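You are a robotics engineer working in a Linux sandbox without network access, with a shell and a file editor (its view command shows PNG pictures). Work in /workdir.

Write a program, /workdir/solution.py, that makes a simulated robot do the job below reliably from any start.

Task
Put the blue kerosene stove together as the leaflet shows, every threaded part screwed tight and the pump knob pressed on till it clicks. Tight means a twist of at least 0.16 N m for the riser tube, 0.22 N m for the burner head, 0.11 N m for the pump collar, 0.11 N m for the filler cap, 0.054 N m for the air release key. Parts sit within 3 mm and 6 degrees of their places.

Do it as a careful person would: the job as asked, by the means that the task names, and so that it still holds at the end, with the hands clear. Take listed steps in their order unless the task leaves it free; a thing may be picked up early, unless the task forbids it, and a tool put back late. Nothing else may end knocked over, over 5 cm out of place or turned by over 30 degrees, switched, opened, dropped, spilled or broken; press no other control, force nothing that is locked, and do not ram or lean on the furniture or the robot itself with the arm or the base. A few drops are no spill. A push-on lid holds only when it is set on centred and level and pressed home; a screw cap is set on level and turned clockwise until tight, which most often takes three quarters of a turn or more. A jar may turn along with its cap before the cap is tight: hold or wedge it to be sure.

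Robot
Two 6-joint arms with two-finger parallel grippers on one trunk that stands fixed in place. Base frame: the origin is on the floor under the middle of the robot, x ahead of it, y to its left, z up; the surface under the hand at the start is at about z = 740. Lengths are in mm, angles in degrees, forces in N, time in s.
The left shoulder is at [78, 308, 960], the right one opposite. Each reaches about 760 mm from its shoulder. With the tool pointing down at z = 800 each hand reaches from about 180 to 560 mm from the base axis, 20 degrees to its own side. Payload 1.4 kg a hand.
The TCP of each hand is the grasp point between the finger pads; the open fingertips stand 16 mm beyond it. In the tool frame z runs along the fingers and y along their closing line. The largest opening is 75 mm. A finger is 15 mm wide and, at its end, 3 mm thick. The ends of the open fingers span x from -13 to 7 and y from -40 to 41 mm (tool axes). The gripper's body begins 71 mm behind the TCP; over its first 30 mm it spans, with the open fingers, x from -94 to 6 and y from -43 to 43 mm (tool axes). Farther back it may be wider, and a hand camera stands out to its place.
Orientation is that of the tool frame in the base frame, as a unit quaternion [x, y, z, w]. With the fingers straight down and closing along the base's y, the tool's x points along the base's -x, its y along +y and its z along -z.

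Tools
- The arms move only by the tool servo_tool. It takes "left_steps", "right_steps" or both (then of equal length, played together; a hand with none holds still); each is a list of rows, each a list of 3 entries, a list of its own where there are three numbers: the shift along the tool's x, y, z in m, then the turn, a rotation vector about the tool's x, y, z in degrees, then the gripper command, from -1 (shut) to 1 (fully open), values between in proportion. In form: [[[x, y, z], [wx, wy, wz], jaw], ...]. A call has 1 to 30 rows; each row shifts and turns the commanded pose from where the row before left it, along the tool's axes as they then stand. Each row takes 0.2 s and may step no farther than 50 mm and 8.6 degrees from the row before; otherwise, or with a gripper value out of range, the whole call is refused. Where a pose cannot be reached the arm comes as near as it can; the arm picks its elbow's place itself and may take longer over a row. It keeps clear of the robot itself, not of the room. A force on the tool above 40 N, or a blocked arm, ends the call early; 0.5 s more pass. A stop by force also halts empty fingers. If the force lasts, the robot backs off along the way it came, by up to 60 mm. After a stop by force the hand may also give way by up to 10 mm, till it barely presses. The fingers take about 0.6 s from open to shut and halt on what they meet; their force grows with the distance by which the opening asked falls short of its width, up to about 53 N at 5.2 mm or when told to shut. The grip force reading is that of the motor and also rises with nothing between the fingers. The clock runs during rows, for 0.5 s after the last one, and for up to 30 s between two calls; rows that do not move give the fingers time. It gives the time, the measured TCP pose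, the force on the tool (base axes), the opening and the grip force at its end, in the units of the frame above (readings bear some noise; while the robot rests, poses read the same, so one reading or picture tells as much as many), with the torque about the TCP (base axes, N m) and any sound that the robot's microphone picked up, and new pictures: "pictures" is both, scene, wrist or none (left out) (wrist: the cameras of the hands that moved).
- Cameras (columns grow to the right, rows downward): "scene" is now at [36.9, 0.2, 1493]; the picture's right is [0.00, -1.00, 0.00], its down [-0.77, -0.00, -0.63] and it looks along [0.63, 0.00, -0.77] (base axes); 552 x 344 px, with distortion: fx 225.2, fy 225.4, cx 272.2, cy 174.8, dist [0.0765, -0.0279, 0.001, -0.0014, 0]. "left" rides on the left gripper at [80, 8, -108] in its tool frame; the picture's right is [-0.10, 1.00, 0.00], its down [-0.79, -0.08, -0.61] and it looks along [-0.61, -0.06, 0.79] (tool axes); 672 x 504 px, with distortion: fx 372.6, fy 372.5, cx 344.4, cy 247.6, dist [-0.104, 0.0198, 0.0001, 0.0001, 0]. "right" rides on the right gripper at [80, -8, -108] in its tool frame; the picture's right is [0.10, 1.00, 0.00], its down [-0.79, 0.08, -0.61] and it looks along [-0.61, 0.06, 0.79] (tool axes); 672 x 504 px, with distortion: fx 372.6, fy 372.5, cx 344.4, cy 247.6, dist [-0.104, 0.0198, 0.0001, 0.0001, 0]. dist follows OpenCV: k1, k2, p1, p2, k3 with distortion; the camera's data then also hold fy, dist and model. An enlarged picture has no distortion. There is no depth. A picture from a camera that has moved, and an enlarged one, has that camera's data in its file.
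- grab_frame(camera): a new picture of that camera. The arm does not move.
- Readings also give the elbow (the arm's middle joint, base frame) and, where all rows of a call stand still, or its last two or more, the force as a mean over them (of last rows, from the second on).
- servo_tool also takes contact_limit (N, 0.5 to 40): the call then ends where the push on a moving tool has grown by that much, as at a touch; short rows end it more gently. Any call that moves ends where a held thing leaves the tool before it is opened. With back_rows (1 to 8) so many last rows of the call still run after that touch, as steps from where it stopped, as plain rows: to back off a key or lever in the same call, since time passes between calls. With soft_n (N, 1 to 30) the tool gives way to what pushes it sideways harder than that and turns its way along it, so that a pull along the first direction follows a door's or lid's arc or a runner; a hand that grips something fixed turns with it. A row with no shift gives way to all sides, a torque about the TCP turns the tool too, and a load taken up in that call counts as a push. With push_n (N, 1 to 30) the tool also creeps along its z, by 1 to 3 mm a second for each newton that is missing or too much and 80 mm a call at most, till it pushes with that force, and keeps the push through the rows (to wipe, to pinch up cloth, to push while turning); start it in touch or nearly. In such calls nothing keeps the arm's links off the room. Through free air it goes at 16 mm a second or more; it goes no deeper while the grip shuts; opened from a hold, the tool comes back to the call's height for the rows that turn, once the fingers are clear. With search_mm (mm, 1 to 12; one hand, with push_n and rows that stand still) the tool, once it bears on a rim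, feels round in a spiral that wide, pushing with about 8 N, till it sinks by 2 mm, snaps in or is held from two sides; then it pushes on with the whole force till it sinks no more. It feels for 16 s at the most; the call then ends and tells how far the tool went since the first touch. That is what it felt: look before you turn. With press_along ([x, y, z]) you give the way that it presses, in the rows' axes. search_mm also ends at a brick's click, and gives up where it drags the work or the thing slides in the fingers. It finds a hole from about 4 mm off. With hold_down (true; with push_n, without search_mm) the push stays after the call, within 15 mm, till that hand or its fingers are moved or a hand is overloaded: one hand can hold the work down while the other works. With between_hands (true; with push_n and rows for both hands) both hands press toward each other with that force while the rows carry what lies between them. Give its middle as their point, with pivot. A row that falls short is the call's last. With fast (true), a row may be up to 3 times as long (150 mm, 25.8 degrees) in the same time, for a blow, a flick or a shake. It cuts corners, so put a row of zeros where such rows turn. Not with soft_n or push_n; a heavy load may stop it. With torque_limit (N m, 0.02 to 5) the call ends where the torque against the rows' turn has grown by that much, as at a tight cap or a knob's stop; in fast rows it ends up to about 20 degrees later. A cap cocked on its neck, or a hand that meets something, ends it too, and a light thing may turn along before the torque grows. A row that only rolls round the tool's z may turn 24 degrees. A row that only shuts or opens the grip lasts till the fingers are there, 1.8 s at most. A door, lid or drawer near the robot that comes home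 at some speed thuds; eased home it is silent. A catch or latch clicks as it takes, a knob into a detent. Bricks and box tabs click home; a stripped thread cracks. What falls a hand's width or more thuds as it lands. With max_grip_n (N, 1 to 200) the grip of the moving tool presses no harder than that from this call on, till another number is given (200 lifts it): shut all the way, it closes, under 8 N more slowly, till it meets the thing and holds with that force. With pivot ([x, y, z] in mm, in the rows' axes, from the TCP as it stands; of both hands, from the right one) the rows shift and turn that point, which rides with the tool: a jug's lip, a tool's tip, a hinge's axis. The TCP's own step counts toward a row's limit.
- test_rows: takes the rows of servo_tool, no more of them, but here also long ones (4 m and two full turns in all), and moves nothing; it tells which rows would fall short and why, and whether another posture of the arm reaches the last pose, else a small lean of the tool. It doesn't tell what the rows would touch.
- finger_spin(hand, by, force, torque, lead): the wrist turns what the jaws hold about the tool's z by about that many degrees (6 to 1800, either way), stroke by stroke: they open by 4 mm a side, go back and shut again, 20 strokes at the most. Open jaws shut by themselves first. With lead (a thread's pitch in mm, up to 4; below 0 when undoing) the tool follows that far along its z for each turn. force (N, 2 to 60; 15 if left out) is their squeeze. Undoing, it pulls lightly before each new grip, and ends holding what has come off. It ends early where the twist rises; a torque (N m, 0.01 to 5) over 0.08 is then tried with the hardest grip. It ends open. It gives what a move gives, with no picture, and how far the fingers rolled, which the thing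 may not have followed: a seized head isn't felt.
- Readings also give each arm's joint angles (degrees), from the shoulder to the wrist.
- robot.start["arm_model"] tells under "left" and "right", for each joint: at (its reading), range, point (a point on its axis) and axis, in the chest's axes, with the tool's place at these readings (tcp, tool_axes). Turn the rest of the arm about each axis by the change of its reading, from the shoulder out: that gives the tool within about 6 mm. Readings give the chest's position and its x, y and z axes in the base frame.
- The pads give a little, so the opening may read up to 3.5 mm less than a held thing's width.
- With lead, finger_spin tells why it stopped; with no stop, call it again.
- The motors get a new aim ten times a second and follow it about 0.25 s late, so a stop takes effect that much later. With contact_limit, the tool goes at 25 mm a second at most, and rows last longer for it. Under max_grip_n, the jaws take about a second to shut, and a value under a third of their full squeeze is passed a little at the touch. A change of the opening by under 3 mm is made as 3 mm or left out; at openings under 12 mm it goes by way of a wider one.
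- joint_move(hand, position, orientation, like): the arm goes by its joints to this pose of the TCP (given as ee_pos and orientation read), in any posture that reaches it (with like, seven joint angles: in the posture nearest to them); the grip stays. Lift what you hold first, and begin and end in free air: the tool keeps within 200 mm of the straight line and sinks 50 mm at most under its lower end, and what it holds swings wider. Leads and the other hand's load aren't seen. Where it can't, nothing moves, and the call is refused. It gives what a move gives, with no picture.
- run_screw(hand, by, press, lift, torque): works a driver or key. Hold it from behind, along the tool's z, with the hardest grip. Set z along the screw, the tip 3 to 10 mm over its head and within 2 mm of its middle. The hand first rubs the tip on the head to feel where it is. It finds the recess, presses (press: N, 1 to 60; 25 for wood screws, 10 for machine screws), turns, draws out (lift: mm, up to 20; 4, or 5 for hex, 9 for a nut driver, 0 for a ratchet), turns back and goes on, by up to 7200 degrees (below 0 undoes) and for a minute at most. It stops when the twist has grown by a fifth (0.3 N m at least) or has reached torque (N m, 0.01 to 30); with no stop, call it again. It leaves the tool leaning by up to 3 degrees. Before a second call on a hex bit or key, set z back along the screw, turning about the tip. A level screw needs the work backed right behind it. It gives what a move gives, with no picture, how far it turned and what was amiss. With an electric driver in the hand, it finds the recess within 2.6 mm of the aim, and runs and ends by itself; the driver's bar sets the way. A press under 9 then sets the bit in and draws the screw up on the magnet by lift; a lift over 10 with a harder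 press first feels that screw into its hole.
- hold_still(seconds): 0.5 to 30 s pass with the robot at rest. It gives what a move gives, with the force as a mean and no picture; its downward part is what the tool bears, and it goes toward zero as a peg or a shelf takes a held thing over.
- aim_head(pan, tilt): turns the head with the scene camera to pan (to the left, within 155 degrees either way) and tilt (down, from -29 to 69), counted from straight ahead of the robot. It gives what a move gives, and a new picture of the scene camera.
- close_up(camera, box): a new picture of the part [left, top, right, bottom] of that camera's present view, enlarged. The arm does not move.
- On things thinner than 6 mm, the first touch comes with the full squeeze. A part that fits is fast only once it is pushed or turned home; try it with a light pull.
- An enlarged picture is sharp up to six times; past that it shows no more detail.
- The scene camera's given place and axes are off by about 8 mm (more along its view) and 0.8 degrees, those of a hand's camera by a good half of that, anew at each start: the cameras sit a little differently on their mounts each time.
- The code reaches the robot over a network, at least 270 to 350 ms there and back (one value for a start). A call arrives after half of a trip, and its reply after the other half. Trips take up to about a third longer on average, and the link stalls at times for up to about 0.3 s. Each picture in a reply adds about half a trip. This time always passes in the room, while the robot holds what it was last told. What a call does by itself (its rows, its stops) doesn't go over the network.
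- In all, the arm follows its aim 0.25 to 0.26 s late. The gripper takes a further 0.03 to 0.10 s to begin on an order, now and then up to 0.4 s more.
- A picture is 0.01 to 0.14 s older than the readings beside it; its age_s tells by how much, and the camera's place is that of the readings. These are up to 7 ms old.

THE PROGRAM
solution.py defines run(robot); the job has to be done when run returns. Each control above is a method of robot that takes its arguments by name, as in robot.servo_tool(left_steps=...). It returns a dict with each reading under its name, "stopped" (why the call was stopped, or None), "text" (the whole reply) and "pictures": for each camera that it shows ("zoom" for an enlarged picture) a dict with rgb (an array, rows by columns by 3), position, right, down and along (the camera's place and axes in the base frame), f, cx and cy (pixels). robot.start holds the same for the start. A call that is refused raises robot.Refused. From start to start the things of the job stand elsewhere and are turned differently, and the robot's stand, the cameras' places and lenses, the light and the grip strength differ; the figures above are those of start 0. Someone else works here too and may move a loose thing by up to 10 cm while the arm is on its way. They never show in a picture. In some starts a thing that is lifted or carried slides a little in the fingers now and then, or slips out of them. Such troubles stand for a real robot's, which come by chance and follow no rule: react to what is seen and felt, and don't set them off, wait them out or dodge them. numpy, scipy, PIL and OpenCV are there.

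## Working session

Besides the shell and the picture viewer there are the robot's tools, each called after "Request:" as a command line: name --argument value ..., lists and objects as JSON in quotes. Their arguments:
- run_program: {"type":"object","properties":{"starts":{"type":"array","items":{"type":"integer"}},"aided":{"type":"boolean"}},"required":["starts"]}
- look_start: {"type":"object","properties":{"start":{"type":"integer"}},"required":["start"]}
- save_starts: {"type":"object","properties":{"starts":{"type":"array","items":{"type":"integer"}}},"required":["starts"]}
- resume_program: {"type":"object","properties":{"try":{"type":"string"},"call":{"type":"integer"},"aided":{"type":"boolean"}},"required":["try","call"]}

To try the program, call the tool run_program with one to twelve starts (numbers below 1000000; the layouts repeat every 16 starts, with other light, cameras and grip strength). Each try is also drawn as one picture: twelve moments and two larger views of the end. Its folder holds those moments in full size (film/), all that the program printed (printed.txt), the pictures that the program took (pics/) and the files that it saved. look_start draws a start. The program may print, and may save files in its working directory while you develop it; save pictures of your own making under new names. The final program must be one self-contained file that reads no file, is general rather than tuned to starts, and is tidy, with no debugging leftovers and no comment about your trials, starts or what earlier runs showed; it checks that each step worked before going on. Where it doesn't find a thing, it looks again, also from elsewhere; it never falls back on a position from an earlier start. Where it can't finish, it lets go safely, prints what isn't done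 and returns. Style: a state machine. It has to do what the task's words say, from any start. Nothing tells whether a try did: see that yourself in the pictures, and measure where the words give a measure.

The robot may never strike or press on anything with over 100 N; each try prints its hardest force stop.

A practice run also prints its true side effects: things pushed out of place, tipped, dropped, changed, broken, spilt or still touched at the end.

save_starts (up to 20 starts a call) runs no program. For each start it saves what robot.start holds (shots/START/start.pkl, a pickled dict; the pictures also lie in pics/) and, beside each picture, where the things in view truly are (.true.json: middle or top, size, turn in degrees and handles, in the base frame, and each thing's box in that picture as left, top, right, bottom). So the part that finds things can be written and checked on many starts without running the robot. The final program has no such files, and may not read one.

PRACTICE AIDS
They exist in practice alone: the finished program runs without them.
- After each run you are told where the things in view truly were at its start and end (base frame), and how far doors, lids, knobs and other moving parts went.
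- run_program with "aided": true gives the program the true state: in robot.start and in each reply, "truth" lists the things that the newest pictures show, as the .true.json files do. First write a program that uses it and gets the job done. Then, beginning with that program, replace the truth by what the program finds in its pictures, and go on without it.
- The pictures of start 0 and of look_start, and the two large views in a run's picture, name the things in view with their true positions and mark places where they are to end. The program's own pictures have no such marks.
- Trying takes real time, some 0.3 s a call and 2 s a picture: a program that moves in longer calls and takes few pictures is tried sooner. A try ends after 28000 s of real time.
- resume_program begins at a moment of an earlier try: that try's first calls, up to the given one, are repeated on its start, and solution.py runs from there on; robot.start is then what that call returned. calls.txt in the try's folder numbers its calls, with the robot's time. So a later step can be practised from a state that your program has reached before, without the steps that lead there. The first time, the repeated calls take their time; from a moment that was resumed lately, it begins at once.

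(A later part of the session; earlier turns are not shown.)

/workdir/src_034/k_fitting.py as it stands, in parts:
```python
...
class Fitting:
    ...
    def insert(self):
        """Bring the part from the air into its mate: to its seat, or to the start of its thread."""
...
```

```bash
cd /workdir && ls runs/034_start552 runs/034_start552/p | head -50 && head -60 runs/034_start552/dev.txt
```

```text
runs/034_start552:
calls.txt
dev.txt
film
film.png
log.pkl
p
pics
printed.txt
solution.py

runs/034_start552/p:
001_s.png
002_r.png
003_l.png
004_s.png
005_sz.png
006_sz.png
007_sz.png
008_sz.png
009_sz.png
010_s.png
011_sz.png
012_sz.png
013_sz.png
014_sz.png
015_s.png
016_sz.png
017_sz.png
018_sz.png
019_sz.png
020_s.png
021_sz.png
022_sz.png
023_sz.png
024_sz.png
025_s.png
026_sz.png
027_sz.png
028_sz.png
029_sz.png
030_s.png
031_sz.png
032_sz.png
033_sz.png
034_sz.png
035_s.png
036_sz.png
037_sz.png
038_sz.png
0s c0 p3 STATE survey
4s c8 p9 adopt ((r head 0 .34 None) (ng cup 0 .43 None) (r tube 0 .41 None) (er cap 0 .36 None) (collar 0 .32 None) (se key 0 .38 None) (er cap 0 .14 None) (er cap 0 .14 None) (p knob 0 .33 None) (t ring 0 .05 None))
12s c13 p14 adopt ((r head 0 .33 None) (ng cup 0 .42 None) (r tube 0 .41 None) (er cap 0 .36 None) (collar 0 .35 None) (se key 0 .41 None) (er cap 0 .21 None) (er cap 0 .10 None) (p knob 0 .24 None) (t ring 0 .07 None))
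19s c18 p19 adopt ((r head 0 .38 None) (ng cup 0 .46 None) (r tube 0 .45 None) (er cap 0 .37 None) (collar 0 .35 None) (se key 0 .36 None) (er cap 0 .51 None) (er cap 0 .13 None) (p knob 0 .34 None) (t ring 0 .05 None))
25s c23 p24 adopt ((r head 0 .33 None) (ng cup 0 .43 None) (r tube 0 .39 None) (er cap 0 .36 None) (collar 0 .32 None) (se key 0 .40 None) (er cap 0 .12 None) (er cap 0 .13 None) (p knob 0 .25 None) (t ring 0 .06 None))
32s c28 p29 adopt ((r head 0 .37 None) (ng cup 0 .45 None) (r tube 0 .42 None) (er cap 0 .36 None) (collar 0 .35 None) (se key 0 .35 None) (er cap 0 .12 None) (er cap 0 .12 None) (p knob 0 .31 None) (t ring 0 .05 None))
32s c28 p29 SETBACK Trouble('the tank or the rack is not in sight')
32s c28 p29 STATE recover
38s c30 p29 STATE resume
38s c30 p29 STATE survey
42s c37 p34 adopt ((r head 0 .35 None) (ng cup 0 .45 None) (r tube 0 .40 None) (er cap 0 .35 None) (collar 0 .32 None) (se key 0 .39 None) (er cap 0 .16 None) (er cap 0 .13 None) (p knob 0 .24 None) (t ring 0 .06 None))
48s c42 p39 adopt ((r head 0 .34 None) (ng cup 0 .43 None) (r tube 0 .41 None) (er cap 0 .37 None) (collar 0 .35 None) (se key 0 .40 None) (er cap 0 .19 None) (er cap 0 .10 None) (p knob 0 .22 None) (t ring 0 .07 None))
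55s c47 p44 adopt ((r head 0 .37 None) (ng cup 0 .44 None) (r tube 0 .44 None) (er cap 0 .37 None) (collar 0 .36 None) (se key 0 .32 None) (er cap 0 .45 None) (er cap 0 .13 None) (p knob 0 .37 None) (t ring 0 .06 None))
62s c52 p49 adopt ((r head 0 .34 None) (ng cup 0 .43 None) (r tube 0 .40 None) (er cap 0 .37 None) (collar 0 .34 None) (se key 0 .37 None) (er cap 0 .13 None) (er cap 0 .13 None) (p knob 0 .26 None) (t ring 0 .06 None))
68s c57 p54 adopt ((r head 0 .38 None) (ng cup 0 .45 None) (r tube 0 .43 None) (er cap 0 .36 None) (collar 0 .36 None) (se key 0 .36 None) (er cap 0 .20 None) (er cap 0 .14 None) (p knob 0 .30 None) (t ring 0 .06 None))
68s c57 p54 SETBACK Trouble('the tank or the rack is not in sight')
68s c57 p54 STATE recover
75s c59 p54 STATE resume
75s c59 p54 STATE survey
79s c66 p59 adopt ((r head 0 .34 None) (ng cup 0 .44 None) (r tube 0 .39 None) (er cap 0 .35 None) (collar 0 .32 None) (se key 0 .39 None) (er cap 0 .13 None) (er cap 0 .14 None) (p knob 0 .31 None) (t ring 0 .06 None))
85s c71 p64 adopt ((r head 0 .34 None) (ng cup 0 .44 None) (r tube 0 .39 None) (er cap 0 .33 None) (collar 0 .34 None) (se key 0 .41 None) (er cap 0 .20 None) (er cap 0 .12 None) (p knob 0 .26 None) (t ring 0 .07 None))
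92s c76 p69 adopt ((r head 0 .38 None) (ng cup 0 .46 None) (r tube 0 .45 None) (er cap 0 .37 None) (collar 0 .36 None) (se key 0 .32 None) (er cap 0 .36 None) (er cap 0 .13 None) (p knob 0 .37 None) (t ring 0 .06 None))
98s c81 p74 adopt ((r head 0 .35 None) (ng cup 0 .45 None) (r tube 0 .40 None) (er cap 0 .37 None) (collar 0 .35 None) (se key 0 .39 None) (er cap 0 .16 None) (er cap 0 .14 None) (p knob 0 .26 None) (t ring 0 .06 None))
105s c86 p79 adopt ((r head 0 .37 None) (ng cup 0 .44 None) (r tube 0 .43 None) (er cap 0 .37 None) (collar 0 .37 None) (se key 0 .36 None) (er cap 0 .27 None) (er cap 0 .11 None) (p knob 0 .31 None) (t ring 0 .06 None))
105s c86 p79 SETBACK Trouble('the tank or the rack is not in sight')
105s c86 p79 STATE recover
112s c88 p79 STATE resume
112s c88 p79 STATE survey
115s c95 p84 adopt ((r head 0 .34 None) (ng cup 0 .44 None) (r tube 0 .41 None) (er cap 0 .36 None) (collar 0 .33 None) (se key 0 .41 None) (er cap 0 .17 None) (er cap 0 .14 None) (p knob 0 .28 None) (t ring 0 .06 None))
122s c100 p89 adopt ((r head 0 .34 None) (ng cup 0 .43 None) (r tube 0 .40 None) (er cap 0 .35 None) (collar 0 .34 None) (se key 0 .40 None) (er cap 0 .22 None) (er cap 0 .14 None) (p knob 0 .10 None) (t ring 0 .07 None))
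128s c105 p94 adopt ((r head 0 .38 None) (ng cup 0 .45 None) (r tube 0 .44 None) (er cap 0 .37 None) (collar 0 .36 None) (se key 0 .35 None) (er cap 0 .53 None) (er cap 0 .08 None) (p knob 0 .35 None) (t ring 0 .05 None))
134s c110 p99 adopt ((r head 0 .35 None) (ng cup 0 .44 None) (r tube 0 .40 None) (er cap 0 .37 None) (collar 0 .34 None) (se key 0 .38 None) (er cap 0 .17 None) (er cap 0 .13 None) (p knob 0 .27 None) (t ring 0 .07 None))
140s c115 p104 adopt ((r head 0 .35 None) (ng cup 0 .45 None) (r tube 0 .41 None) (er cap 0 .35 None) (collar 0 .36 None) (se key 0 .36 None) (er cap 0 .20 None) (er cap 0 .12 None) (p knob 0 .31 None) (t ring 0 .07 None))
140s c115 p104 SETBACK Trouble('the tank or the rack is not in sight')
140s c115 p104 STATE recover
146s c117 p104 STATE resume
146s c117 p104 STATE survey
150s c124 p109 adopt ((r head 0 .33 None) (ng cup 0 .42 None) (r tube 0 .39 None) (er cap 0 .34 None) (collar 0 .31 None) (se key 0 .39 None) (er cap 0 .17 None) (er cap 0 .15 None) (p knob 0 .28 None) (t ring 0 .06 None))
156s c129 p114 adopt ((r head 0 .34 None) (ng cup 0 .44 None) (r tube 0 .40 None) (er cap 0 .36 None) (collar 0 .36 None) (se key 0 .41 None) (er cap 0 .19 None) (er cap 0 .10 None) (p knob 0 .24 None) (t ring 0 .07 None))
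162s c134 p119 adopt ((r head 0 .37 None) (ng cup 0 .45 None) (r tube 0 .44 None) (er cap 0 .37 None) (collar 0 .36 None) (se key 0 .35 None) (er cap 0 .49 None) (er cap 0 .13 None) (p knob 0 .33 None) (t ring 0 .05 None))
169s c139 p124 adopt ((r head 0 .34 None) (ng cup 0 .42 None) (r tube 0 .40 None) (er cap 0 .37 None) (collar 0 .34 None) (se key 0 .40 None) (er cap 0 .20 None) (er cap 0 .14 None) (p knob 0 .28 None) (t ring 0 .06 None))
175s c144 p129 adopt ((r head 0 .37 None) (ng cup 0 .46 None) (r tube 0 .44 None) (er cap 0 .36 None) (collar 0 .35 None) (se key 0 .35 None) (er cap 0 .20 None) (er cap 0 .14 None) (p knob 0 .30 None) (t ring 0 .07 None))
175s c144 p129 SETBACK Trouble('the tank or the rack is not in sight')
175s c144 p129 STATE recover
182s c146 p129 STATE resume
182s c146 p129 STATE survey
185s c153 p134 adopt ((r head 0 .34 None) (ng cup 0 .44 None) (r tube 0 .39 None) (er cap 0 .35 None) (collar 0 .35 None) (se key 0 .39 None) (er cap 0 .14 None) (er cap 0 .12 None) (p knob 0 .34 None) (t ring 0 .06 None))
191s c158 p139 adopt ((r head 0 .33 None) (ng cup 0 .42 None) (r tube 0 .40 None) (er cap 0 .36 None) (collar 0 .34 None) (se key 0 .42 None) (er cap 0 .22 None) (er cap 0 .12 None) (p knob 0 .29 None) (t ring 0 .07 None))
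198s c163 p144 adopt ((r head 0 .36 None) (ng cup 0 .44 None) (r tube 0 .44 None) (er cap 0 .37 None) (collar 0 .34 None) (se key 0 .37 None) (er cap 0 .48 None) (er cap 0 .12 None) (p knob 0 .33 None) (t ring 0 .06 None))
204s c168 p149 adopt ((r head 0 .36 None) (ng cup 0 .45 None) (r tube 0 .40 None) (er cap 0 .37 None) (collar 0 .34 None) (se key 0 .39 None) (er cap 0 .26 None) (er cap 0 .14 None) (p knob 0 .27 None) (t ring 0 .06 None))
210s c173 p154 adopt ((r head 0 .37 None) (ng cup 0 .45 None) (r tube 0 .44 None) (er cap 0 .37 None) (collar 0 .35 None) (se key 0 .36 None) (er cap 0 .21 None) (er cap 0 .13 None) (p knob 0 .32 None) (t ring 0 .06 None))
210s c173 p154 SETBACK Trouble('the tank or the rack is not in sight')
210s c173 p154 STATE recover
216s c175 p154 STATE resume
216s c175 p154 STATE survey
220s c182 p159 adopt ((r head 0 .35 None) (ng cup 0 .44 None) (r tube 0 .40 None) (er cap 0 .35 None) (collar 0 .33 None) (se key 0 .41 None) (er cap 0 .14 None) (er cap 0 .13 None) (p knob 0 .31 None) (t ring 0 .05 None))
226s c187 p164 adopt ((r head 0 .34 None) (ng cup 0 .44 None) (r tube 0 .40 None) (er cap 0 .35 None) (collar 0 .35 None) (se key 0 .41 None) (er cap 0 .20 None) (er cap 0 .10 None) (p knob 0 .29 None) (t ring 0 .07 None))
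232s c192 p169 adopt ((r head 0 .38 None) (ng cup 0 .46 None) (r tube 0 .45 None) (er cap 0 .37 None) (collar 0 .37 None) (se key 0 .33 None) (er cap 0 .38 None) (er cap 0 .02 None) (p knob 0 .36 None) (t ring 0 .06 None))
238s c197 p174 adopt ((r head 0 .34 None) (ng cup 0 .43 None) (r tube 0 .39 None) (er cap 0 .36 None) (collar 0 .34 None) (se key 0 .38 None) (er cap 0 .12 None) (er cap 0 .15 None) (p knob 0 .32 None) (t ring 0 .06 None))
244s c202 p179 adopt ((r head 0 .36 None) (ng cup 0 .46 None) (r tube 0 .43 None) (er cap 0 .36 None) (collar 0 .35 None) (se key 0 .36 None) (er cap 0 .11 None) (er cap 0 .13 None) (p knob 0 .26 None) (t ring 0 .06 None))
```

```bash
cd /workdir && cat src/g_bench.py
```

```text
from f_belief import *


# ---------------------------------------------------------------------------
# The things on the table
# ---------------------------------------------------------------------------

FIRM_KINDS = (RISER, CUP, HEAD, FILLER_CAP, COLLAR)
HEAD_AIMS = ((0, 56), (-25, 50), (25, 50), (0, 66), (0, 42))
TRUNK = np.array([(0, y, 1500, 148) for y in (-50, 0, 50)], float)
TILES = [vec(x, y, TABLE + 20) for y in (-290, 340) for x in (380, 650)]


class Trouble(Exception):
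    """A step did not work out."""


def zoomed(robot, camera, lens, at, magnify):
    half = vec(lens.width, lens.height) / magnify / 2
    middle = np.clip(lens.project(at), half, vec(lens.width, lens.height) - half)
    box = [int(round(edge)) for edge in np.r_[middle - half, middle + half]]
    return View(robot.close_up(camera=camera, box=box)['pictures']['zoom'])


def table_sides(view):
    """How far the table's top reaches to the right and to the left, by its colour."""
    across = np.arange(-640, 641, 8)
    points = [[(x, y, TABLE) for x in range(380, 760, 12)] for y in across]
    bare = sample(view.likeness[WOOD], view.project(points)).mean(1) > 0.25
    return max(across[~bare & (across < -450)], default=-640), min(across[~bare & (across > 450)], default=640)


class Tank(Thing):
    """The tank's place (x, y, yaw) is among the unknowns of the belief."""

    def __init__(self, belief, frame):
        super().__init__(TANK, frame)
        self.belief = belief
        self.loosen(15, 4, frame)

    def loosen(self, shift, turning, frame=None):
        frame = self.frame if frame is None else frame
        self.unknowns = self.belief.add([*frame[:2, 3], yaw_of(frame)], [shift, shift, turning])

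    @property
    def frame(self):
        return standing(self.belief.values[self.unknowns])


class Bench:
    """The things on the table, as far as they are known."""

    def __init__(self, robot):
        self.robot, self.belief = robot, Belief()
        self.tank = self.rack = None
        self.parts = [Thing(kind, np.eye(4), known=False) for kind in LOOSE_KINDS]
        self.scene_error, self.sides = np.zeros(3), None

    @property
    def things(self):
        return [thing for thing in (self.tank, self.rack, *self.parts) if thing and thing.known]

    @property
    def loose(self):
        return [part for part in self.parts if part.known and part.carrier is None]

    @property
    def missing(self):
        return [part for part in self.parts if not part.known]

    def load_of(self, carrier):
        return [part for part in self.parts if part.carrier is carrier]

    def posts(self, without=()):
        return np.vstack([TRUNK] + [thing.posts for thing in self.things if thing not in without])

    def bodies(self, without=()):
        return [(thing.kind.shapes, thing.frame) for thing in self.things if thing not in without]

    def overview(self, aim):
        view = View(self.robot.aim_head(pan=aim[0], tilt=aim[1])['pictures']['scene'])
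        view.frame = shifted(view.told, -self.scene_error)
        DEV.view(view, self)  # dev
        return view

    def tile(self, wide, middle, across=720):
        magnify = wide.width * norm(middle - wide.eye) / (wide.focal[0] * across)
        view = zoomed(self.robot, 'scene', wide, middle, min(magnify, 6))
        view.frame = shifted(view.told, -self.scene_error)
        DEV.view(view, self)  # dev
        return view

    def find_tank(self, wide):
        for match in Search(wide, []).candidates([TANK])[:1]:
            view = self.tile(wide, match.middle, 520)
            fit = fit_body([view], TANK.shapes, match.frame, [10, 10, 0.1, 0.01, 0.01, 4], 18, TABLE)
            if match.quality > 0.3 and fit.support > 0.45:
                self.tank = Tank(self.belief, fit.frame)
        return bool(self.tank)

    def find_rack(self, views):
        """Look for the rack with what stands in it."""
        rack, load = self.rack, self.load_of(self.rack) if self.rack else []
        kind = loaded_rack([part.local for part in load if part.kind is LEG] if rack else RACK_LEGS)
        searches = [Search(view, view.gripper + self.bodies([rack, *load, *self.loose])) for view in views]
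        matches = ranked(match for search in searches for match in search.candidates([kind], rack and rack.place, 220))
        if not matches or matches[0].quality < GOOD_MATCH:
            return False
        if not rack:
            self.rack = Thing(RACK, matches[0].frame)
            self.parts += [Thing(LEG, local, self.rack) for local in RACK_LEGS] + [Thing(PLUNGER, RACK_PLUNGER, self.rack)]
        self.rack.set(matches[0].frame)
        return True

    def survey(self, aim, parts):
        """Search the whole table for these parts with the head's camera, and for the tank and the rack if need be."""
        wide = self.overview(aim)
        self.sides = self.sides or table_sides(wide)
        if self.tank or self.find_tank(wide):
            views = [self.tile(wide, middle) for middle in TILES]
            if not self.rack:
                self.find_rack(views)
            self.discover(views, parts)

    def discover(self, views, parts):
        """Search views from one place for these parts, wherever they may be."""
        searches = [Search(view, view.gripper + self.bodies(self.loose), any(part.fallen for part in parts)) for view in views]
        self.adopt([(part, distinct(match for search in searches for match in search.candidates(part.ways)))
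                    for part in parts], views[0].eye)

    def adopt(self, offers, eye):
        """Give the parts the best of the matches on offer; returns those that have got one."""
        others = [(part.middle, part.kind.radius) for part in self.loose if part not in dict(offers)]
        chosen = share_out(offers, eye, others)[1]
        DEV.say('adopt', [(p.kind.name[-6:], m[0].kind.angle if m else 0, round(float(m[0].quality), 2) if m else 0, round(norm(chosen[p].place - p.place)) if p in chosen else None) for p, m in offers])  # dev
        for part, match in chosen.items():
            part.set(match.frame, match.kind)
        return list(chosen)

    def realign(self, before):
        """Carry the head camera's findings along with the tank, which it had seen at before."""
        error = before[:3, 3] - self.tank.place
        self.scene_error += error
        for thing in (self.rack, *self.loose):
            thing.set(shifted(thing.frame, -error))

    def refresh(self, view, wanted=None):
        """Bring the places of the loose parts in a hand's view up to date; returns those that it shows."""
        on_tank = bool(wanted) and (wanted.fallen or wanted.place[2] > TABLE + 1)
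        search, offers = Search(view, view.gripper + self.bodies(self.loose), on_tank), []
        for part in self.loose:
            shows = search.shows(part) and norm(part.place - view.eye) < 480
            if shows or part is wanted:
                matches = [search.closest(part.kind, part.place, 22, yaw_of(part.frame))]
                if matches[0].quality < 0.75:
                    matches += [Match(match.kind, match.frame, match.quality - 0.05)
                                for match in search.candidates(part.ways, part.place)]
                offers.append((part, distinct(matches)))
        return self.adopt(offers, view.eye)

    def tell_apart(self, view, part):
        """The filler cap and the pump collar look alike from afar; swap the two if this is the other one."""
        twin = next((other for other in self.load_of(None) if {other.kind, part.kind} == {FILLER_CAP, COLLAR}), None)
        if twin:
            search = Search(view, view.gripper + self.bodies(self.loose), part.place[2] > TABLE + 1)
            collar, cap = (search.closest(kind, part.place, 8).quality for kind in (COLLAR, FILLER_CAP))
            DEV.say('twins', part.kind.name, collar, cap)  # dev
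            if max(collar, cap) > GOOD_MATCH and (collar < cap - 0.2 if part.kind is COLLAR else collar > cap - 0.03):
                part.kind, twin.kind = twin.kind, part.kind

    def recognise(self, view, part):
        """Tell from close by in which way a part that has fallen rests."""
        search, others = Search(view, view.gripper + self.bodies(self.loose), True), self.bodies([part])
        matches = [search.closest(way, part.place, 0.6 * way.reach) for way in part.ways]
        if part.kind.upright is PLUNGER:
            matches[-1].set(aligned(view, matches[-1], others))
        else:
            matches += [search.closest(match.kind, match.place, 6, yaw_of(match.frame) + 180)
                        for match in matches if match.kind.period == 360]
        fits = {match: fit_body([view], match.kind.shapes, match.frame, [3, 3, 1, 2, 2, 5], 3, TABLE, others)
                for match in matches if match.quality > ranked(matches)[0].quality - 0.25}
        best = max(fits, key=lambda match: match.quality + 0.0012 * fits[match].evidence + 0.01 * (not match.kind.angle))
        DEV.say('recognise', part.kind.name, best.kind.angle, [(m.kind.angle, round(yaw_of(m.frame)), m.quality, f.clarity, round(f.evidence)) for m, f in fits.items()], DEV.truth(part.kind.name, apply(inverse(self.tank.frame), part.place)[:2]))  # dev
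        part.set(standing([*best.place[:2], yaw_of(fits[best].frame)], part.place[2]), best.kind)

    def sight(self, thing, views, shift=4.0, turning=5.0, least=0.5):
        """Fit a thing that stands still in views from one place, and learn from it about the arm."""
        view, middle, floor = views[0], pose(thing.kind.middle), thing.place[2]
        frozen, camera = view.frame, view.place
        load = [part for part in self.load_of(thing) if part.kind in ((LEG,) if thing is self.rack else FIRM_KINDS)]
        shapes = thing.kind.shapes + [Moved(shape, part.local) for part in load for shape in part.kind.shapes]
        unknowns = thing.unknowns if thing is self.tank else self.belief.add(
            [*thing.place[:2], yaw_of(thing.frame)], [50, 50, 20 if thing.kind.period else 0.01])

        def predict(values):
            return frozen @ inverse(camera(values)) @ standing(values[unknowns], floor) @ middle
        index = np.r_[view.unknowns, unknowns]
        guess = predict(self.belief.values)
        if thing is self.tank:
            doubt = self.belief.doubt(predict, index)
            reach = max(2.5 * math.sqrt(np.trace(doubt[:3, :3])), 5)
        else:
            doubt = self.belief.doubt(predict, view.unknowns)
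            doubt += np.diag(vec(shift, shift, 0, 0, 0, turning * bool(thing.kind.period)) ** 2)
            reach = 1.5 * shift
        others = self.bodies([thing, *load])
        fit = fit_body(views, shapes, guess @ inverse(middle), 4 * doubt, reach, TABLE, others, guess[:3, 3])
        if fit.support < 0.8 and thing in (self.tank, self.rack):
            bolder = fit_body(views, shapes, guess @ inverse(middle), 36 * doubt, 3 * reach, TABLE, others, guess[:3, 3])
            fit = bolder if bolder.support > fit.support + 0.1 else fit
        DEV.say('sight', thing.kind.name, round(reach, 1), twist_between(guess, fit.frame @ middle), round(fit.support, 2), fit.count)  # dev
        if fit.support > least:
            self.belief.observe(predict, index, fit.frame @ middle, fit.information)
            if thing is not self.tank:
                thing.set(standing(self.belief.values[unknowns], floor))
            return fit

    def sight_tank(self, views):
        """Fit the tank, searching the first view for it if it is not where it was."""
        fit = self.sight(self.tank, views)
        if not fit:
            matches = Search(views[0], views[0].gripper).candidates([TANK], self.tank.place, 300)
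            if matches and matches[0].quality > 0.45:
                self.tank.loosen(10, 4, matches[0].frame)
                fit = self.sight(self.tank, views)
        return fit
```

```bash
cd /workdir && cat src/c_search.py; cat replay.py
```

```text
from c_models import *


# ---------------------------------------------------------------------------
# Searching a picture for loose parts
# ---------------------------------------------------------------------------

FLOORS = TABLE + vec(0, 9.4, 104)
GOOD_MATCH = 0.6


class Match(Thing):
    """A place where a picture may show a kind of part."""

    def __init__(self, kind, frame, quality):
        super().__init__(kind, frame)
        self.quality = quality


def ranked(matches):
    return sorted(matches, key=lambda match: -match.quality)


def pixel_grid(middle, count, step):
    line = np.arange(-count, count + 1) * step
    return np.stack(np.meshgrid(line + middle[0], line + middle[1]), -1)


class Search:
    """Looks for the shapes of parts among the colours of a view, leaving out what the bodies in hidden cover.

    A part that has fallen may also lie on the tank.
    """

    def __init__(self, view, hidden, on_tank=False):
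        self.view, self.hidden, self.grounds = view, hidden, (WOOD, BLUE) if on_tank else (WOOD,)
        pixels = np.stack(np.meshgrid(np.arange(2, view.width, 4), np.arange(2, view.height, 4)), -1)
        material = cast(hidden, view.eye, view.rays(pixels), TABLE)[1].reshape(pixels.shape[:2])
        clear = cv2.erode(np.isin(material, self.grounds).astype(np.float32), np.ones((3, 3)))
        self.clear = cv2.resize(clear, (view.width, view.height))
        self.clear[[0, -1]] = self.clear[:, [0, -1]] = 0

    def spots(self, kind):
        """Places on the ground where a patch of the kind's colour shows, and how wide each patch is."""
        view = self.view
        mask = (view.likeness[kind.material] * self.clear > 0.5).astype(np.uint8)
        _, _, boxes, middles = cv2.connectedComponentsWithStats(cv2.morphologyEx(mask, cv2.MORPH_CLOSE, np.ones((3, 3))))
        for box, pixel in zip(boxes[1:], middles[1:]):
            floor = TABLE
            if BLUE in self.grounds and box[4] > 20:
                ray = view.rays(pixel)
                behind = view.eye[2] + cast(self.hidden, view.eye, ray, TABLE)[0][0] * ray[0, 2]
                floor = FLOORS[np.argmin(abs(FLOORS - behind))]
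            point = view.on_level(pixel, floor + kind.middle[2])[0]
            scale = norm(point - view.eye) / view.focal[0]
            if box[4] * scale ** 2 > 0.3 * kind.radius ** 2 and max(box[2:4]) * scale < 6 * kind.reach + 120:
                yield point - UP * kind.middle[2], max(box[2:4]) * scale

    def shows(self, thing):
        """Whether the thing would be in plain sight where it is thought to be."""
        middle, radius = thing.middle, thing.kind.radius
        points = middle + [0.7 * radius * toward(angle) for angle in range(0, 360, 45)]
        steep = unit(self.view.eye - middle)[2] > 0.55 and (middle - self.view.eye) @ self.view.frame[:3, 2] > 40
        return steep and sample(self.clear, self.view.project(points)).mean() > 0.8

    def match(self, kind, frame, span):
        """The best match of the kind within span of frame."""
        view, middle = self.view, apply(frame, kind.middle)
        centre, scale = view.project(middle), view.focal[0] / ((middle - view.eye) @ view.frame[:3, 2])
        step = kind.reach * scale / 22
        inner, outer = pixel_grid(centre, 28, step), pixel_grid(centre, 29 + int(span * scale / step), step)
        drawn = cast([(kind.shapes, frame)], view.eye, view.rays(inner), TABLE - 0.5)[1].reshape(inner.shape[:2])
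        body = (drawn > WOOD).astype(np.float32)
        margin = 3 if step > 0.8 else 5
        ring = cv2.dilate(body, np.ones((margin + 4,) * 2)) - cv2.dilate(body, np.ones((margin,) * 2))
        clear = sample(self.clear, outer)

        def total(mask, material=None):
            image = clear if material is None else sample(view.likeness[material], outer) * clear
            return cv2.matchTemplate(image, mask.astype(np.float32), cv2.TM_CCORR)
        shown = {material: total(drawn == material) for material in set(np.unique(drawn)) & set(view.likeness) - {WOOD}}
        weights = {material: (np.maximum(area, 0) + 1) ** -0.5 for material, area in shown.items()}
        filled = sum(total(drawn == material, material) * weights[material] for material in shown)
        filled = filled / (sum(shown[material] * weights[material] for material in shown) + 0.1)
        around, ground = total(ring) + 1, sum(total(ring, material) for material in self.grounds)
        spilt = (0.6 * total(ring, kind.material) + 0.4 * (around - ground)) / around
        share = total(body) / (body.sum() + 1)
        quality = (filled - spilt) * (0.85 + 0.15 * share) * (share > 0.45)
        best = np.array(np.unravel_index(quality.argmax(), quality.shape))
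        found = view.on_level(centre + (best[::-1] - (len(quality) - 1) / 2) * step, middle[2])[0]
        return Match(kind, shifted(frame, found - middle), quality.max())

    def closest(self, kind, place, span, yaw=None):
        """The best match about a place, near that yaw or at any."""
        step = 5 if kind.reach > 5 * kind.radius else 15
        yaws = np.arange(0, max(kind.period, 1), step) if yaw is None else [yaw]
        best = ranked(self.match(kind, flat_pose(place, yaw) @ pose(-kind.middle * (1, 1, 0)), span) for yaw in yaws)[0]
        for spread in (0.4 * step, 0.2 * step) if kind.period else (0,):
            trials = [best.frame @ flat_pose((0, 0, 0), yaw) for yaw in {-spread, 0, spread}]
            best = ranked(self.match(kind, trial, 0.2 * kind.reach) for trial in trials)[0]
        return best

    def candidates(self, kinds, near=None, within=150.0):
        """Matches of these kinds, the best first."""
        return ranked(self.closest(kind, place, max(width / 2 - kind.radius, 0) + 0.5 * kind.reach)
                      for kind in kinds for place, width in self.spots(kind)
                      if (near is None or norm((place - near)[:2]) < within + width / 2) and 150 < place[0] < 950)


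def aligned(view, thing, others):
    """The pose in which the edges of a thing with a wing, lugs or a bright rod show best."""
    kind = thing.kind
    fitted = fit_body([view], kind.shapes, thing.frame, [5, 5, 2, 1, 1, 5], 6, TABLE, others).frame

    def clarity(frame):
        edges = Edges(view, kind.shapes, frame, view.gripper + others, TABLE, 3, 3)
        return edges.targets(np.zeros(len(edges.pixels)), 2.0)[1].mean() if len(edges.pixels) else 0
    pivot = apply(fitted, kind.shapes[0].middle)
    best = max((nudged(fitted, np.r_[0, 0, 0, yaw * UP], pivot) for yaw in wrap(np.arange(0, kind.period, 3), kind.period)),
               key=clarity)
    DEV.say('align', kind.name, wrap(yaw_of(best) - yaw_of(thing.frame)))  # dev
    return standing([*best[:2, 3], yaw_of(best)], thing.place[2])


def distinct(matches):
    """The best few matches, each at a place of its own."""
    kept = []
    for match in ranked(matches):
        if all(norm(match.middle - other.middle) > 18 for other in kept):
            kept.append(match)
    return kept[:3]


def share_out(offers, eye, taken=()):
    """From offers (part, matches), the best choice of at most one match per part, no two on the same patch."""
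    if not offers:
        return 0.0, {}
    (part, matches), rest = offers[0], offers[1:]
    best = share_out(rest, eye, taken)
    for match in matches:
        middle, radius = match.middle, match.kind.radius
        if match.quality > GOOD_MATCH and all(norm(np.cross(middle - other, unit(middle - eye))) > 0.6 * (radius + size)
                                              for other, size in taken):
            worth, chosen = share_out(rest, eye, (*taken, (middle, radius)))
            if worth + match.quality - 0.3 > best[0]:
                best = worth + match.quality - 0.3, {**chosen, part: match}
    return best
"job,m=replay('028_start533',71): runs that try's program on its logged replies up to a call"
import pickle,cv2,types,sys,numpy as np
sys.path.insert(0,'/workdir')
import devtap
class Stop(BaseException): pass
class Fake:
    class Refused(Exception): pass
    def __init__(s,d,stop):
        s.f=open(f'/workdir/runs/{d}/log.pkl','rb'); s.d=d; s.stop=stop; s.calls=0; s._n=0; s.last={}; s.start=s.next()[2]
    def next(s):
        while True:
            e=pickle.load(s.f)
            if not e[0].startswith('note'): break
        for p in e[2]['pictures'].values():
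            p['rgb']=cv2.imread(f"/workdir/runs/{s.d}/p/"+p['file'].split('/')[-1])[:,:,::-1].copy(); s._n=p['n']
        s.last.update({a:b for a,b in e[2].items() if a in('time_s','truth')})
        return e
    def note(s,*a,**k): pass
    def __getattr__(s,name):
        def g(**k):
            s.calls+=1
            if s.calls>s.stop: raise Stop()
            if not s.__dict__.get('ahead'): s.ahead=s.next()
            if s.ahead[2]['call']>s.calls: raise s.Refused('refused')
            e,s.ahead=s.ahead,None
            if e[0]!=name: print('DIVERGED',s.calls,name,e[0]); raise Stop()
            return e[2]
        return g
def replay(d,stop,src=None,loud=False):
    m=types.ModuleType('sol'); exec(compile(open(src or f'/workdir/runs/{d}/solution.py').read(),'sol','exec'),m.__dict__)
    r=Fake(d,stop); D=m.DEV; D.robot=r; say=D.say
    if not loud: D.say=lambda *a:None
    job=m.Job(r)
    try: job.run()
    except Stop: pass
    D.say=say
    return job,m
```

```bash
cd /workdir && python3 - <<'E'
import cv2,numpy as np
d='runs/034_start552/p/'
ims=[cv2.imread(d+f) for f in ('004_s.png','005_sz.png','006_sz.png','007_sz.png','008_sz.png','009_sz.png')]
print([i.shape for i in ims])
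ims=[cv2.resize(i,(660,412)) for i in ims]
cv2.imwrite('v/a.png',np.vstack([np.hstack(ims[:3]),np.hstack(ims[3:])]))
E
sed -n 1,140p src/b_vision.py
```

```text
[(344, 552, 3), (347, 552, 3), (347, 552, 3), (347, 552, 3), (347, 552, 3), (347, 552, 3)]
from a_geom import *


# ---------------------------------------------------------------------------
# Pictures, solid models, and fitting the edges of a model to a picture
# ---------------------------------------------------------------------------

NOTHING, WOOD, BLUE, BRASS, STEEL, MIRROR, BLACK, RED, GREY, HOLE, DARK_WOOD = range(11)
# By material, how its tone (log red/green, log green/blue, log brightness) differs from the table's.
TONES = np.array([(np.nan, np.nan, np.nan), (0, 0, 0), (-0.8, -0.75, -0.1), (0, 0.5, 0), (-0.22, -0.25, 0.3),
                  (np.nan, np.nan, np.nan), (-0.18, -0.22, -0.9), (0.9, -0.15, -0.1), (-0.22, -0.26, -0.6),
                  (np.nan, np.nan, -1.8), (0.07, -0.09, -0.5)])
TONE_WEIGHTS = vec(1, 1, 0.05)


def tones_of(colours):
    red, green, blue = np.moveaxis(np.log(colours + 4), -1, 0)
    return np.stack([red - green, green - blue, (red + green + blue) / 3], -1)


def ramp(values, low, high):
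    return np.clip((values - low) / (high - low), 0, 1)


def sample(image, pixels):
    grid = np.asarray(pixels, np.float32).reshape(len(pixels), -1, 2)
    found = cv2.remap(image, grid, None, cv2.INTER_LINEAR, borderMode=cv2.BORDER_REPLICATE)
    return found.reshape(np.shape(pixels)[:-1] + image.shape[2:])


class View:
    """A picture with its lens; frame is the camera's pose (x right, y down, z along)."""

    def __init__(self, picture):
        self.rgb = picture['rgb']
        self.height, self.width = self.rgb.shape[:2]
        self.focal = vec(picture['f'], picture.get('fy', picture['f']))
        self.centre = vec(picture['cx'] - 0.5, picture['cy'] - 0.5)
        self.lens = np.array(picture.get('dist', np.zeros(5)), float)
        axes = np.c_[picture['right'], picture['down'], picture['along']]
        self.told = pose(picture['position'], Rotation.from_matrix(axes).as_matrix())
        self.frame = self.told
        self.gripper = []
        self.smooth = cv2.GaussianBlur(self.rgb.astype(np.float32), (0, 0), 0.8)

    @property
    def eye(self):
        return self.frame[:3, 3]

    def project(self, points):
        local = (np.asarray(points, float) - self.eye) @ self.frame[:3, :3]
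        depth = np.maximum(local[..., 2], 1.0)
        x, y = local[..., 0] / depth, local[..., 1] / depth
        k1, k2, p1, p2, _ = self.lens
        r2 = np.minimum(x * x + y * y, 2.6)
        gain = 1 + k1 * r2 + k2 * r2 * r2
        bent = np.stack([x * gain + 2 * p1 * x * y + p2 * (r2 + 2 * x * x),
                         y * gain + 2 * p2 * x * y + p1 * (r2 + 2 * y * y)], -1)
        return bent * self.focal + self.centre

    def rays(self, pixels):
        flat = ((np.asarray(pixels, float) - self.centre) / self.focal).reshape(-1, 1, 2)
        if self.lens.any():
            flat = cv2.undistortPoints(flat, np.eye(3), self.lens)
        flat = flat.reshape(-1, 2)
        return unit(np.c_[flat, np.ones(len(flat))]) @ self.frame[:3, :3].T

    def on_level(self, pixels, height):
        rays = self.rays(pixels)
        return self.eye + rays * ((height - self.eye[2]) / np.minimum(rays[:, 2], -1e-3))[:, None]

    def holds(self, pixels, border=0):
        return ((pixels >= border) & (pixels <= vec(self.width, self.height) - 1 - border)).all(-1)

    @cached_property
    def likeness(self):
        """By material, how much each pixel looks like it."""
        tones = tones_of(self.smooth)
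        table = tones[::3, ::3][(abs(tones[::3, ::3, :2] - (0.3, 0.35)) < (0.18, 0.2)).all(-1)]
        tones -= np.median(table, 0) if len(table) > 200 else vec(0.23, 0.28, 4.5)
        redder, yellower, brighter = np.moveaxis(tones, -1, 0)
        brass, blue = ramp(yellower + 0.2 * np.maximum(brighter, 0), 0.15, 0.3), ramp(-redder - yellower, 0.8, 1.05)
        red = ramp(redder, 0.35, 0.6) * (1 - brass)
        plain = ramp(-redder - yellower, 0.1, 0.22) * (1 - blue)
        return {WOOD: ramp(-np.hypot(redder, yellower), -0.13, -0.06), BRASS: brass, BLUE: blue, RED: red,
                BLACK: plain * ramp(-brighter, -0.1, 0.3), STEEL: plain * ramp(brighter, -0.5, -0.1),
                DARK_WOOD: ramp(redder - yellower, 0.03, 0.08) * (1 - red) * ramp(-brighter, -0.3, 0),
                HOLE: ramp(-brighter, 0.1, 0.6)}


def spread(length, step):
    count = max(int(length / step), 1)
    return (np.arange(count) + 0.5) / count


class Lathe:
    """A turned shape about an upright axis. The profile (r, z) runs from the bottom outward, up and inward."""

    def __init__(self, profile, material, at=(0, 0, 0), rims=None):
        self.profile, self.material, self.at = np.array(profile, float), material, vec(*at)
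        self.rims = range(len(profile)) if rims is None else rims
        low, high = self.profile[:, 1].min(), self.profile[:, 1].max()
        self.middle = self.at + UP * (low + high) / 2
        self.reach = math.hypot(self.profile[:, 0].max(), (high - low) / 2)
        self.corners = self.at + [r * toward(angle) + z * UP for r, z in profile for angle in range(0, 360, 30)]

    def edges(self, eye, step):
        """Points and directions of the rims and of the outline seen from eye."""
        eye = eye - self.at
        points, tangents = [np.zeros((0, 3))], [np.zeros((0, 3))]
        for r, z in self.profile[list(self.rims)]:
            if r > 0:
                angle = 2 * np.pi * spread(max(2 * np.pi * r, 16 * step), step)
                points.append(np.c_[r * np.cos(angle), r * np.sin(angle), np.full(len(angle), z)])
                tangents.append(np.c_[-np.sin(angle), np.cos(angle), 0 * angle])
        for (r0, z0), (r1, z1) in zip(self.profile, self.profile[1:]):
            if z1 - z0 < 1.5:
                continue
            cosine = (r0 + (r1 - r0) * (eye[2] - z0) / (z1 - z0)) / max(math.hypot(*eye[:2]), 1e-6)
            for side in (-1, 1) if abs(cosine) < 1 else ():
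                outward = toward(heading(eye) + side * math.degrees(math.acos(cosine)))
                start, run = outward * r0 + UP * z0, outward * (r1 - r0) + UP * (z1 - z0)
                along = spread(norm(run), step)
                points.append(start + along[:, None] * run)
                tangents.append(np.tile(unit(run), (len(along), 1)))
        return np.concatenate(points) + self.at, np.concatenate(tangents)

    def depth(self, eye, rays):
        eye = eye - self.at
        square, mixed, start = (rays[:, :2] ** 2).sum(1), rays[:, :2] @ eye[:2], eye[:2] @ eye[:2]
        nearest = np.full(len(rays), np.inf)
        for (r0, z0), (r1, z1) in zip(self.profile, self.profile[1:]):
            if abs(z1 - z0) < 1e-6:
                t = (z0 - eye[2]) / rays[:, 2]
                r2 = start + 2 * mixed * t + square * t * t
                trials = [(t, (r2 >= min(r0, r1) ** 2) & (r2 <= max(r0, r1) ** 2))]
            else:
                slope = (r1 - r0) / (z1 - z0)
                base, growth = r0 + slope * (eye[2] - z0), slope * rays[:, 2]
                a, b = square - growth ** 2, mixed - base * growth
```

View /workdir/v/a.png

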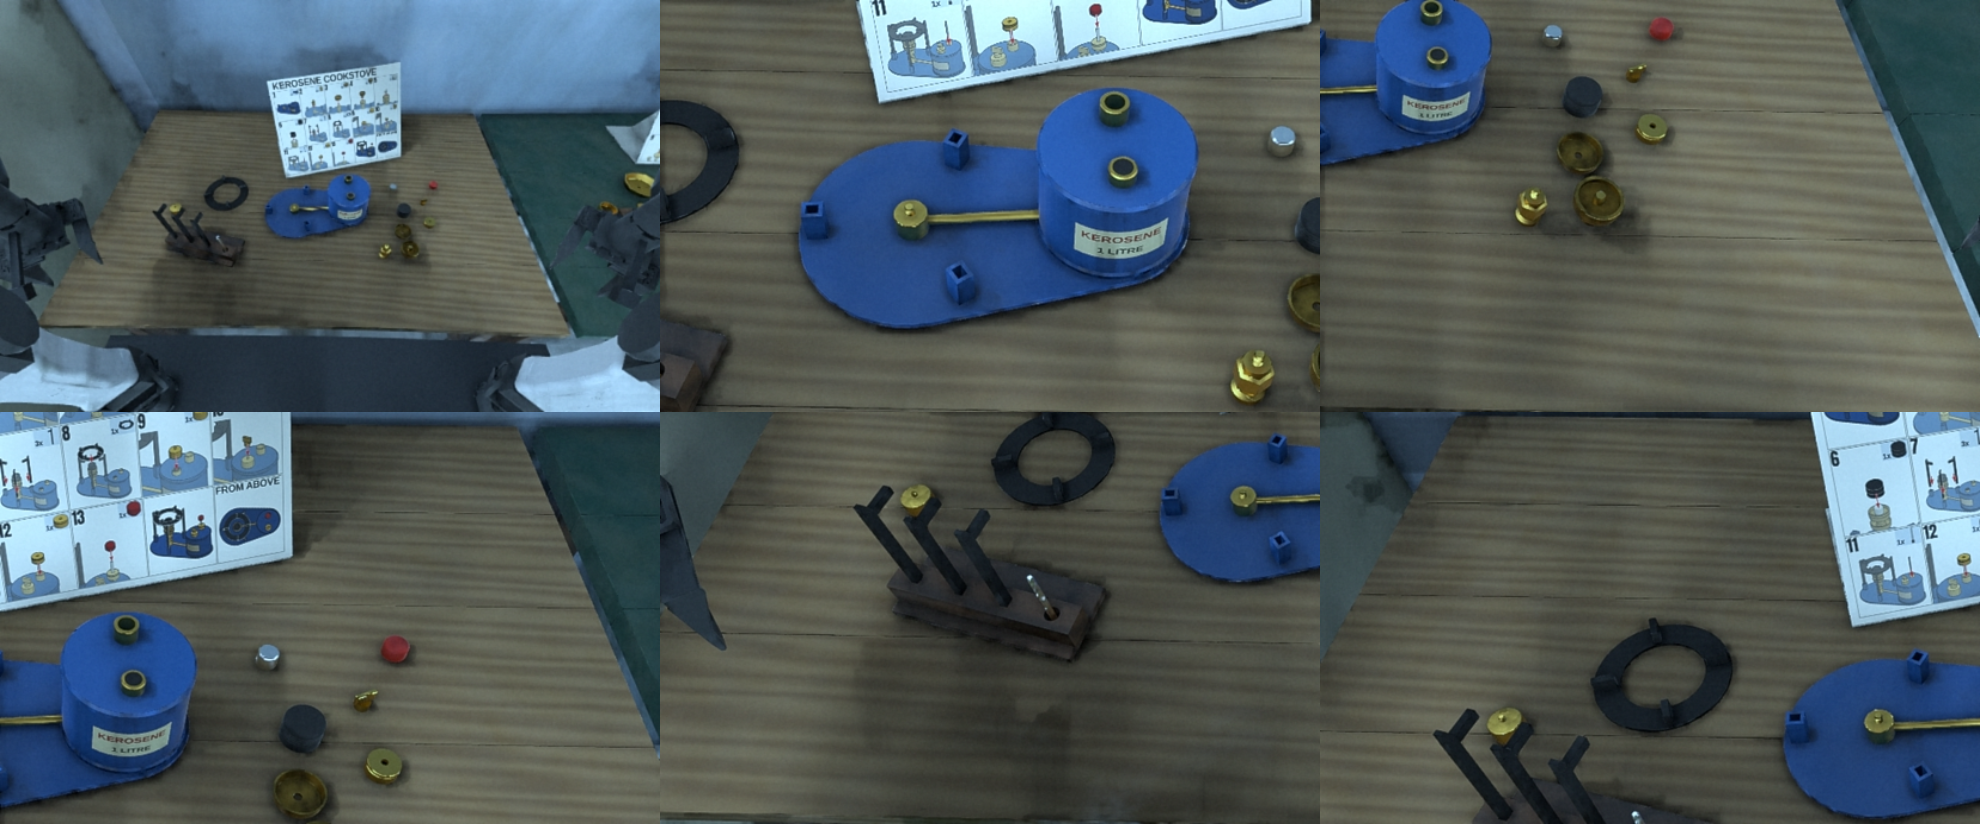

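```bash
cd /workdir && cat > tone1.py <<'E'
import cv2,numpy as np,glob,re,sys,os
sys.path.insert(0,'src')
def tones_of(c):
    r,g,b=np.moveaxis(np.log(c+4),-1,0); return np.stack([r-g,g-b,(r+g+b)/3],-1)
def mode(t):
    H,xe,ye=np.histogram2d(t[:,0],t[:,1],bins=[np.arange(-0.4,0.9,0.02),np.arange(-0.4,0.9,0.02)])
    H=cv2.GaussianBlur(H,(0,0),1.2); i,j=np.unravel_index(H.argmax(),H.shape); return xe[i]+.01,ye[j]+.01
seen={}
for d in sorted(glob.glob('runs/*_start*')):
    n=int(d.split('start')[1])
    if n in seen or 'mock' in d or not os.path.isdir(d+'/p'): continue
    f=sorted(glob.glob(d+'/p/*'))
    if len(f)<8: continue
    out=[]
    for pat in ('_sz','_l.','_r.'):
        g=[x for x in f if pat in x]
        g=g[1:2] if pat=='_sz' else g[2:3]
        if not g: out+=[np.nan]*2; continue
        im=cv2.GaussianBlur(cv2.imread(g[0])[:,:,::-1].astype(np.float32),(0,0),.8)
        t=tones_of(im)[::3,::3].reshape(-1,3); t=t[t[:,2]>3.3]
        out+=list(mode(t))
    seen[n]=out; print(n,np.round(out,2))
A=np.array(list(seen.values())); print(np.nanmin(A,0),np.nanmax(A,0),np.nanmean(A,0),np.nanstd(A,0))
E
python3 tone1.py | tail -70; ls shots | wc -l
```

```text
414 [ 0.19  0.27 -0.03 -0.01 -0.01 -0.01]
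406 [0.23 0.33 0.01 0.07 0.01 0.05]
410 [0.25 0.37 0.03 0.09 0.03 0.09]
415 [0.19 0.41 0.03 0.03 0.19 0.23]
431 [ 0.19  0.29 -0.01  0.01  0.01  0.01]
496 [ 0.21  0.29 -0.01  0.03  0.03  0.03]
497 [ 0.25  0.31  0.01  0.01 -0.03  0.01]
498 [0.21 0.33 0.01 0.05 0.03 0.11]
499 [0.19 0.29 0.15 0.27 0.17 0.25]
500 [0.21 0.33 0.23 0.37 0.25 0.37]
501 [ 0.17  0.27 -0.05 -0.01 -0.03 -0.01]
502 [ 0.15  0.25 -0.01  0.01  0.03  0.05]
503 [ 0.21  0.27  0.01  0.01  0.03 -0.03]
504 [ 0.21  0.27 -0.03 -0.07  0.05  0.01]
505 [ 0.21  0.27  0.01 -0.01 -0.01 -0.01]
506 [ 0.27  0.41 -0.05  0.01  0.01  0.05]
507 [0.23 0.31 0.03 0.01 0.03 0.01]
508 [0.25 0.35 0.03 0.05 0.01 0.07]
509 [ 0.17  0.31 -0.01  0.03  0.19  0.33]
510 [ 0.23  0.31  0.01  0.01 -0.01  0.01]
511 [0.21 0.31 0.03 0.05 0.07 0.05]
512 [0.25 0.31 0.07 0.05 0.01 0.03]
513 [ 0.23  0.35  0.01  0.07 -0.01  0.05]
514 [0.27 0.37 0.03 0.03 0.01 0.07]
515 [0.25 0.29 0.21 0.27 0.19 0.25]
516 [0.25 0.35 0.25 0.35 0.03 0.07]
517 [ 0.21  0.25  0.01  0.01 -0.01 -0.03]
518 [0.23 0.35 0.23 0.33 0.01 0.05]
519 [ 0.21  0.29  0.01  0.03 -0.01  0.03]
520 [0.25 0.33 0.05 0.07 0.01 0.05]
527 [ 0.17  0.27 -0.07 -0.01  0.19  0.27]
529 [ 0.21  0.27  0.23  0.25 -0.01 -0.01]
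531 [0.21 0.33 0.19 0.29 0.01 0.03]
532 [0.21 0.27 0.25 0.29 0.25 0.29]
533 [ 0.21  0.29  0.01  0.03 -0.01  0.05]
534 [ 0.21  0.27 -0.09 -0.03 -0.05 -0.01]
535 [0.27 0.33 0.05 0.07 0.09 0.05]
536 [0.17 0.25 0.01 0.01 0.25 0.29]
537 [ 0.21  0.27 -0.05 -0.01 -0.01  0.01]
538 [0.25 0.33 0.01 0.03 0.05 0.07]
539 [0.27 0.37 0.13 0.15 0.03 0.07]
540 [0.25 0.33 0.05 0.05 0.01 0.01]
541 [0.21 0.25 0.05 0.01 0.21 0.25]
542 [0.23 0.29 0.03 0.03 0.03 0.01]
543 [ 0.23  0.25  0.01  0.03 -0.01  0.01]
544 [ 0.21  0.31  0.03  0.03 -0.05 -0.03]
545 [ 0.19  0.29  0.03  0.03 -0.01  0.01]
546 [ 0.31  0.39 -0.01  0.05  0.01  0.07]
547 [ 0.21  0.31 -0.01 -0.01  0.03  0.01]
548 [0.23 0.29 0.19 0.27 0.21 0.27]
549 [ 0.23  0.29  0.23  0.29 -0.05 -0.01]
1 [ 0.21  0.25  0.01 -0.01 -0.07 -0.03]
10 [ 0.23  0.31 -0.05 -0.07  0.05  0.03]
6 [ 0.25  0.31 -0.01 -0.01 -0.01  0.01]
7 [ 0.25  0.33  0.01  0.03 -0.01  0.03]
11 [ 0.21  0.25 -0.01  0.01 -0.03 -0.01]
12 [0.13 0.23 0.19 0.25 0.01 0.01]
2 [0.23 0.35 0.01 0.07 0.01 0.05]
550 [0.27 0.35 0.07 0.11 0.05 0.07]
551 [0.27 0.33 0.03 0.05 0.07 0.07]
552 [-0.01  0.13   nan   nan   nan   nan]
553 [ 0.21  0.27 -0.05 -0.03 -0.03  0.01]
554 [0.31 0.37 0.03 0.05 0.05 0.05]
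555 [ 0.21  0.27 -0.03  0.03 -0.01  0.05]
556 [ 0.21  0.31  0.01  0.03 -0.03  0.01]
557 [ 0.23  0.29 -0.01  0.01  0.23  0.29]
559 [0.27 0.33 0.03 0.05 0.05 0.05]
560 [ 0.21  0.29  0.01  0.05 -0.03  0.01]
561 [ 0.19  0.27  0.05  0.07 -0.01  0.03]
[-0.01  0.13 -0.09 -0.07 -0.07 -0.07] [0.31 0.41 0.29 0.37 0.31 0.37] [0.21961832 0.29778626 0.06550388 0.09387597 0.06832061 0.09839695] [0.03972048 0.04355027 0.10110215 0.1225334  0.10251906 0.12378149]
16
```

Request:
save_starts --starts '[700,701,702,703,704,705,706,707,708,709,710,711,712,713,714,715,716,717,718,719]'

```text
shots/700: start.pkl, pics/000_scene.true.json, pics/000_right.true.json, pics/000_left.true.json
shots/701: start.pkl, pics/000_scene.true.json, pics/000_right.true.json, pics/000_left.true.json
shots/702: start.pkl, pics/000_scene.true.json, pics/000_right.true.json, pics/000_left.true.json
shots/703: start.pkl, pics/000_scene.true.json, pics/000_right.true.json, pics/000_left.true.json
shots/704: start.pkl, pics/000_scene.true.json, pics/000_right.true.json, pics/000_left.true.json
shots/705: start.pkl, pics/000_scene.true.json, pics/000_right.true.json, pics/000_left.true.json
shots/706: start.pkl, pics/000_scene.true.json, pics/000_right.true.json, pics/000_left.true.json
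shots/707: start.pkl, pics/000_scene.true.json, pics/000_right.true.json, pics/000_left.true.json
shots/708: start.pkl, pics/000_scene.true.json, pics/000_right.true.json, pics/000_left.true.json
shots/709: start.pkl, pics/000_scene.true.json, pics/000_right.true.json, pics/000_left.true.json
shots/710: start.pkl, pics/000_scene.true.json, pics/000_right.true.json, pics/000_left.true.json
shots/711: start.pkl, pics/000_scene.true.json, pics/000_right.true.json, pics/000_left.true.json
shots/712: start.pkl, pics/000_scene.true.json, pics/000_right.true.json, pics/000_left.true.json
shots/713: start.pkl, pics/000_scene.true.json, pics/000_right.true.json, pics/000_left.true.json
shots/714: start.pkl, pics/000_scene.true.json, pics/000_right.true.json, pics/000_left.true.json
shots/715: start.pkl, pics/000_scene.true.json, pics/000_right.true.json, pics/000_left.true.json
shots/716: start.pkl, pics/000_scene.true.json, pics/000_right.true.json, pics/000_left.true.json
shots/717: start.pkl, pics/000_scene.true.json, pics/000_right.true.json, pics/000_left.true.json
shots/718: start.pkl, pics/000_scene.true.json, pics/000_right.true.json, pics/000_left.true.json
shots/719: start.pkl, pics/000_scene.true.json, pics/000_right.true.json, pics/000_left.true.json
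```

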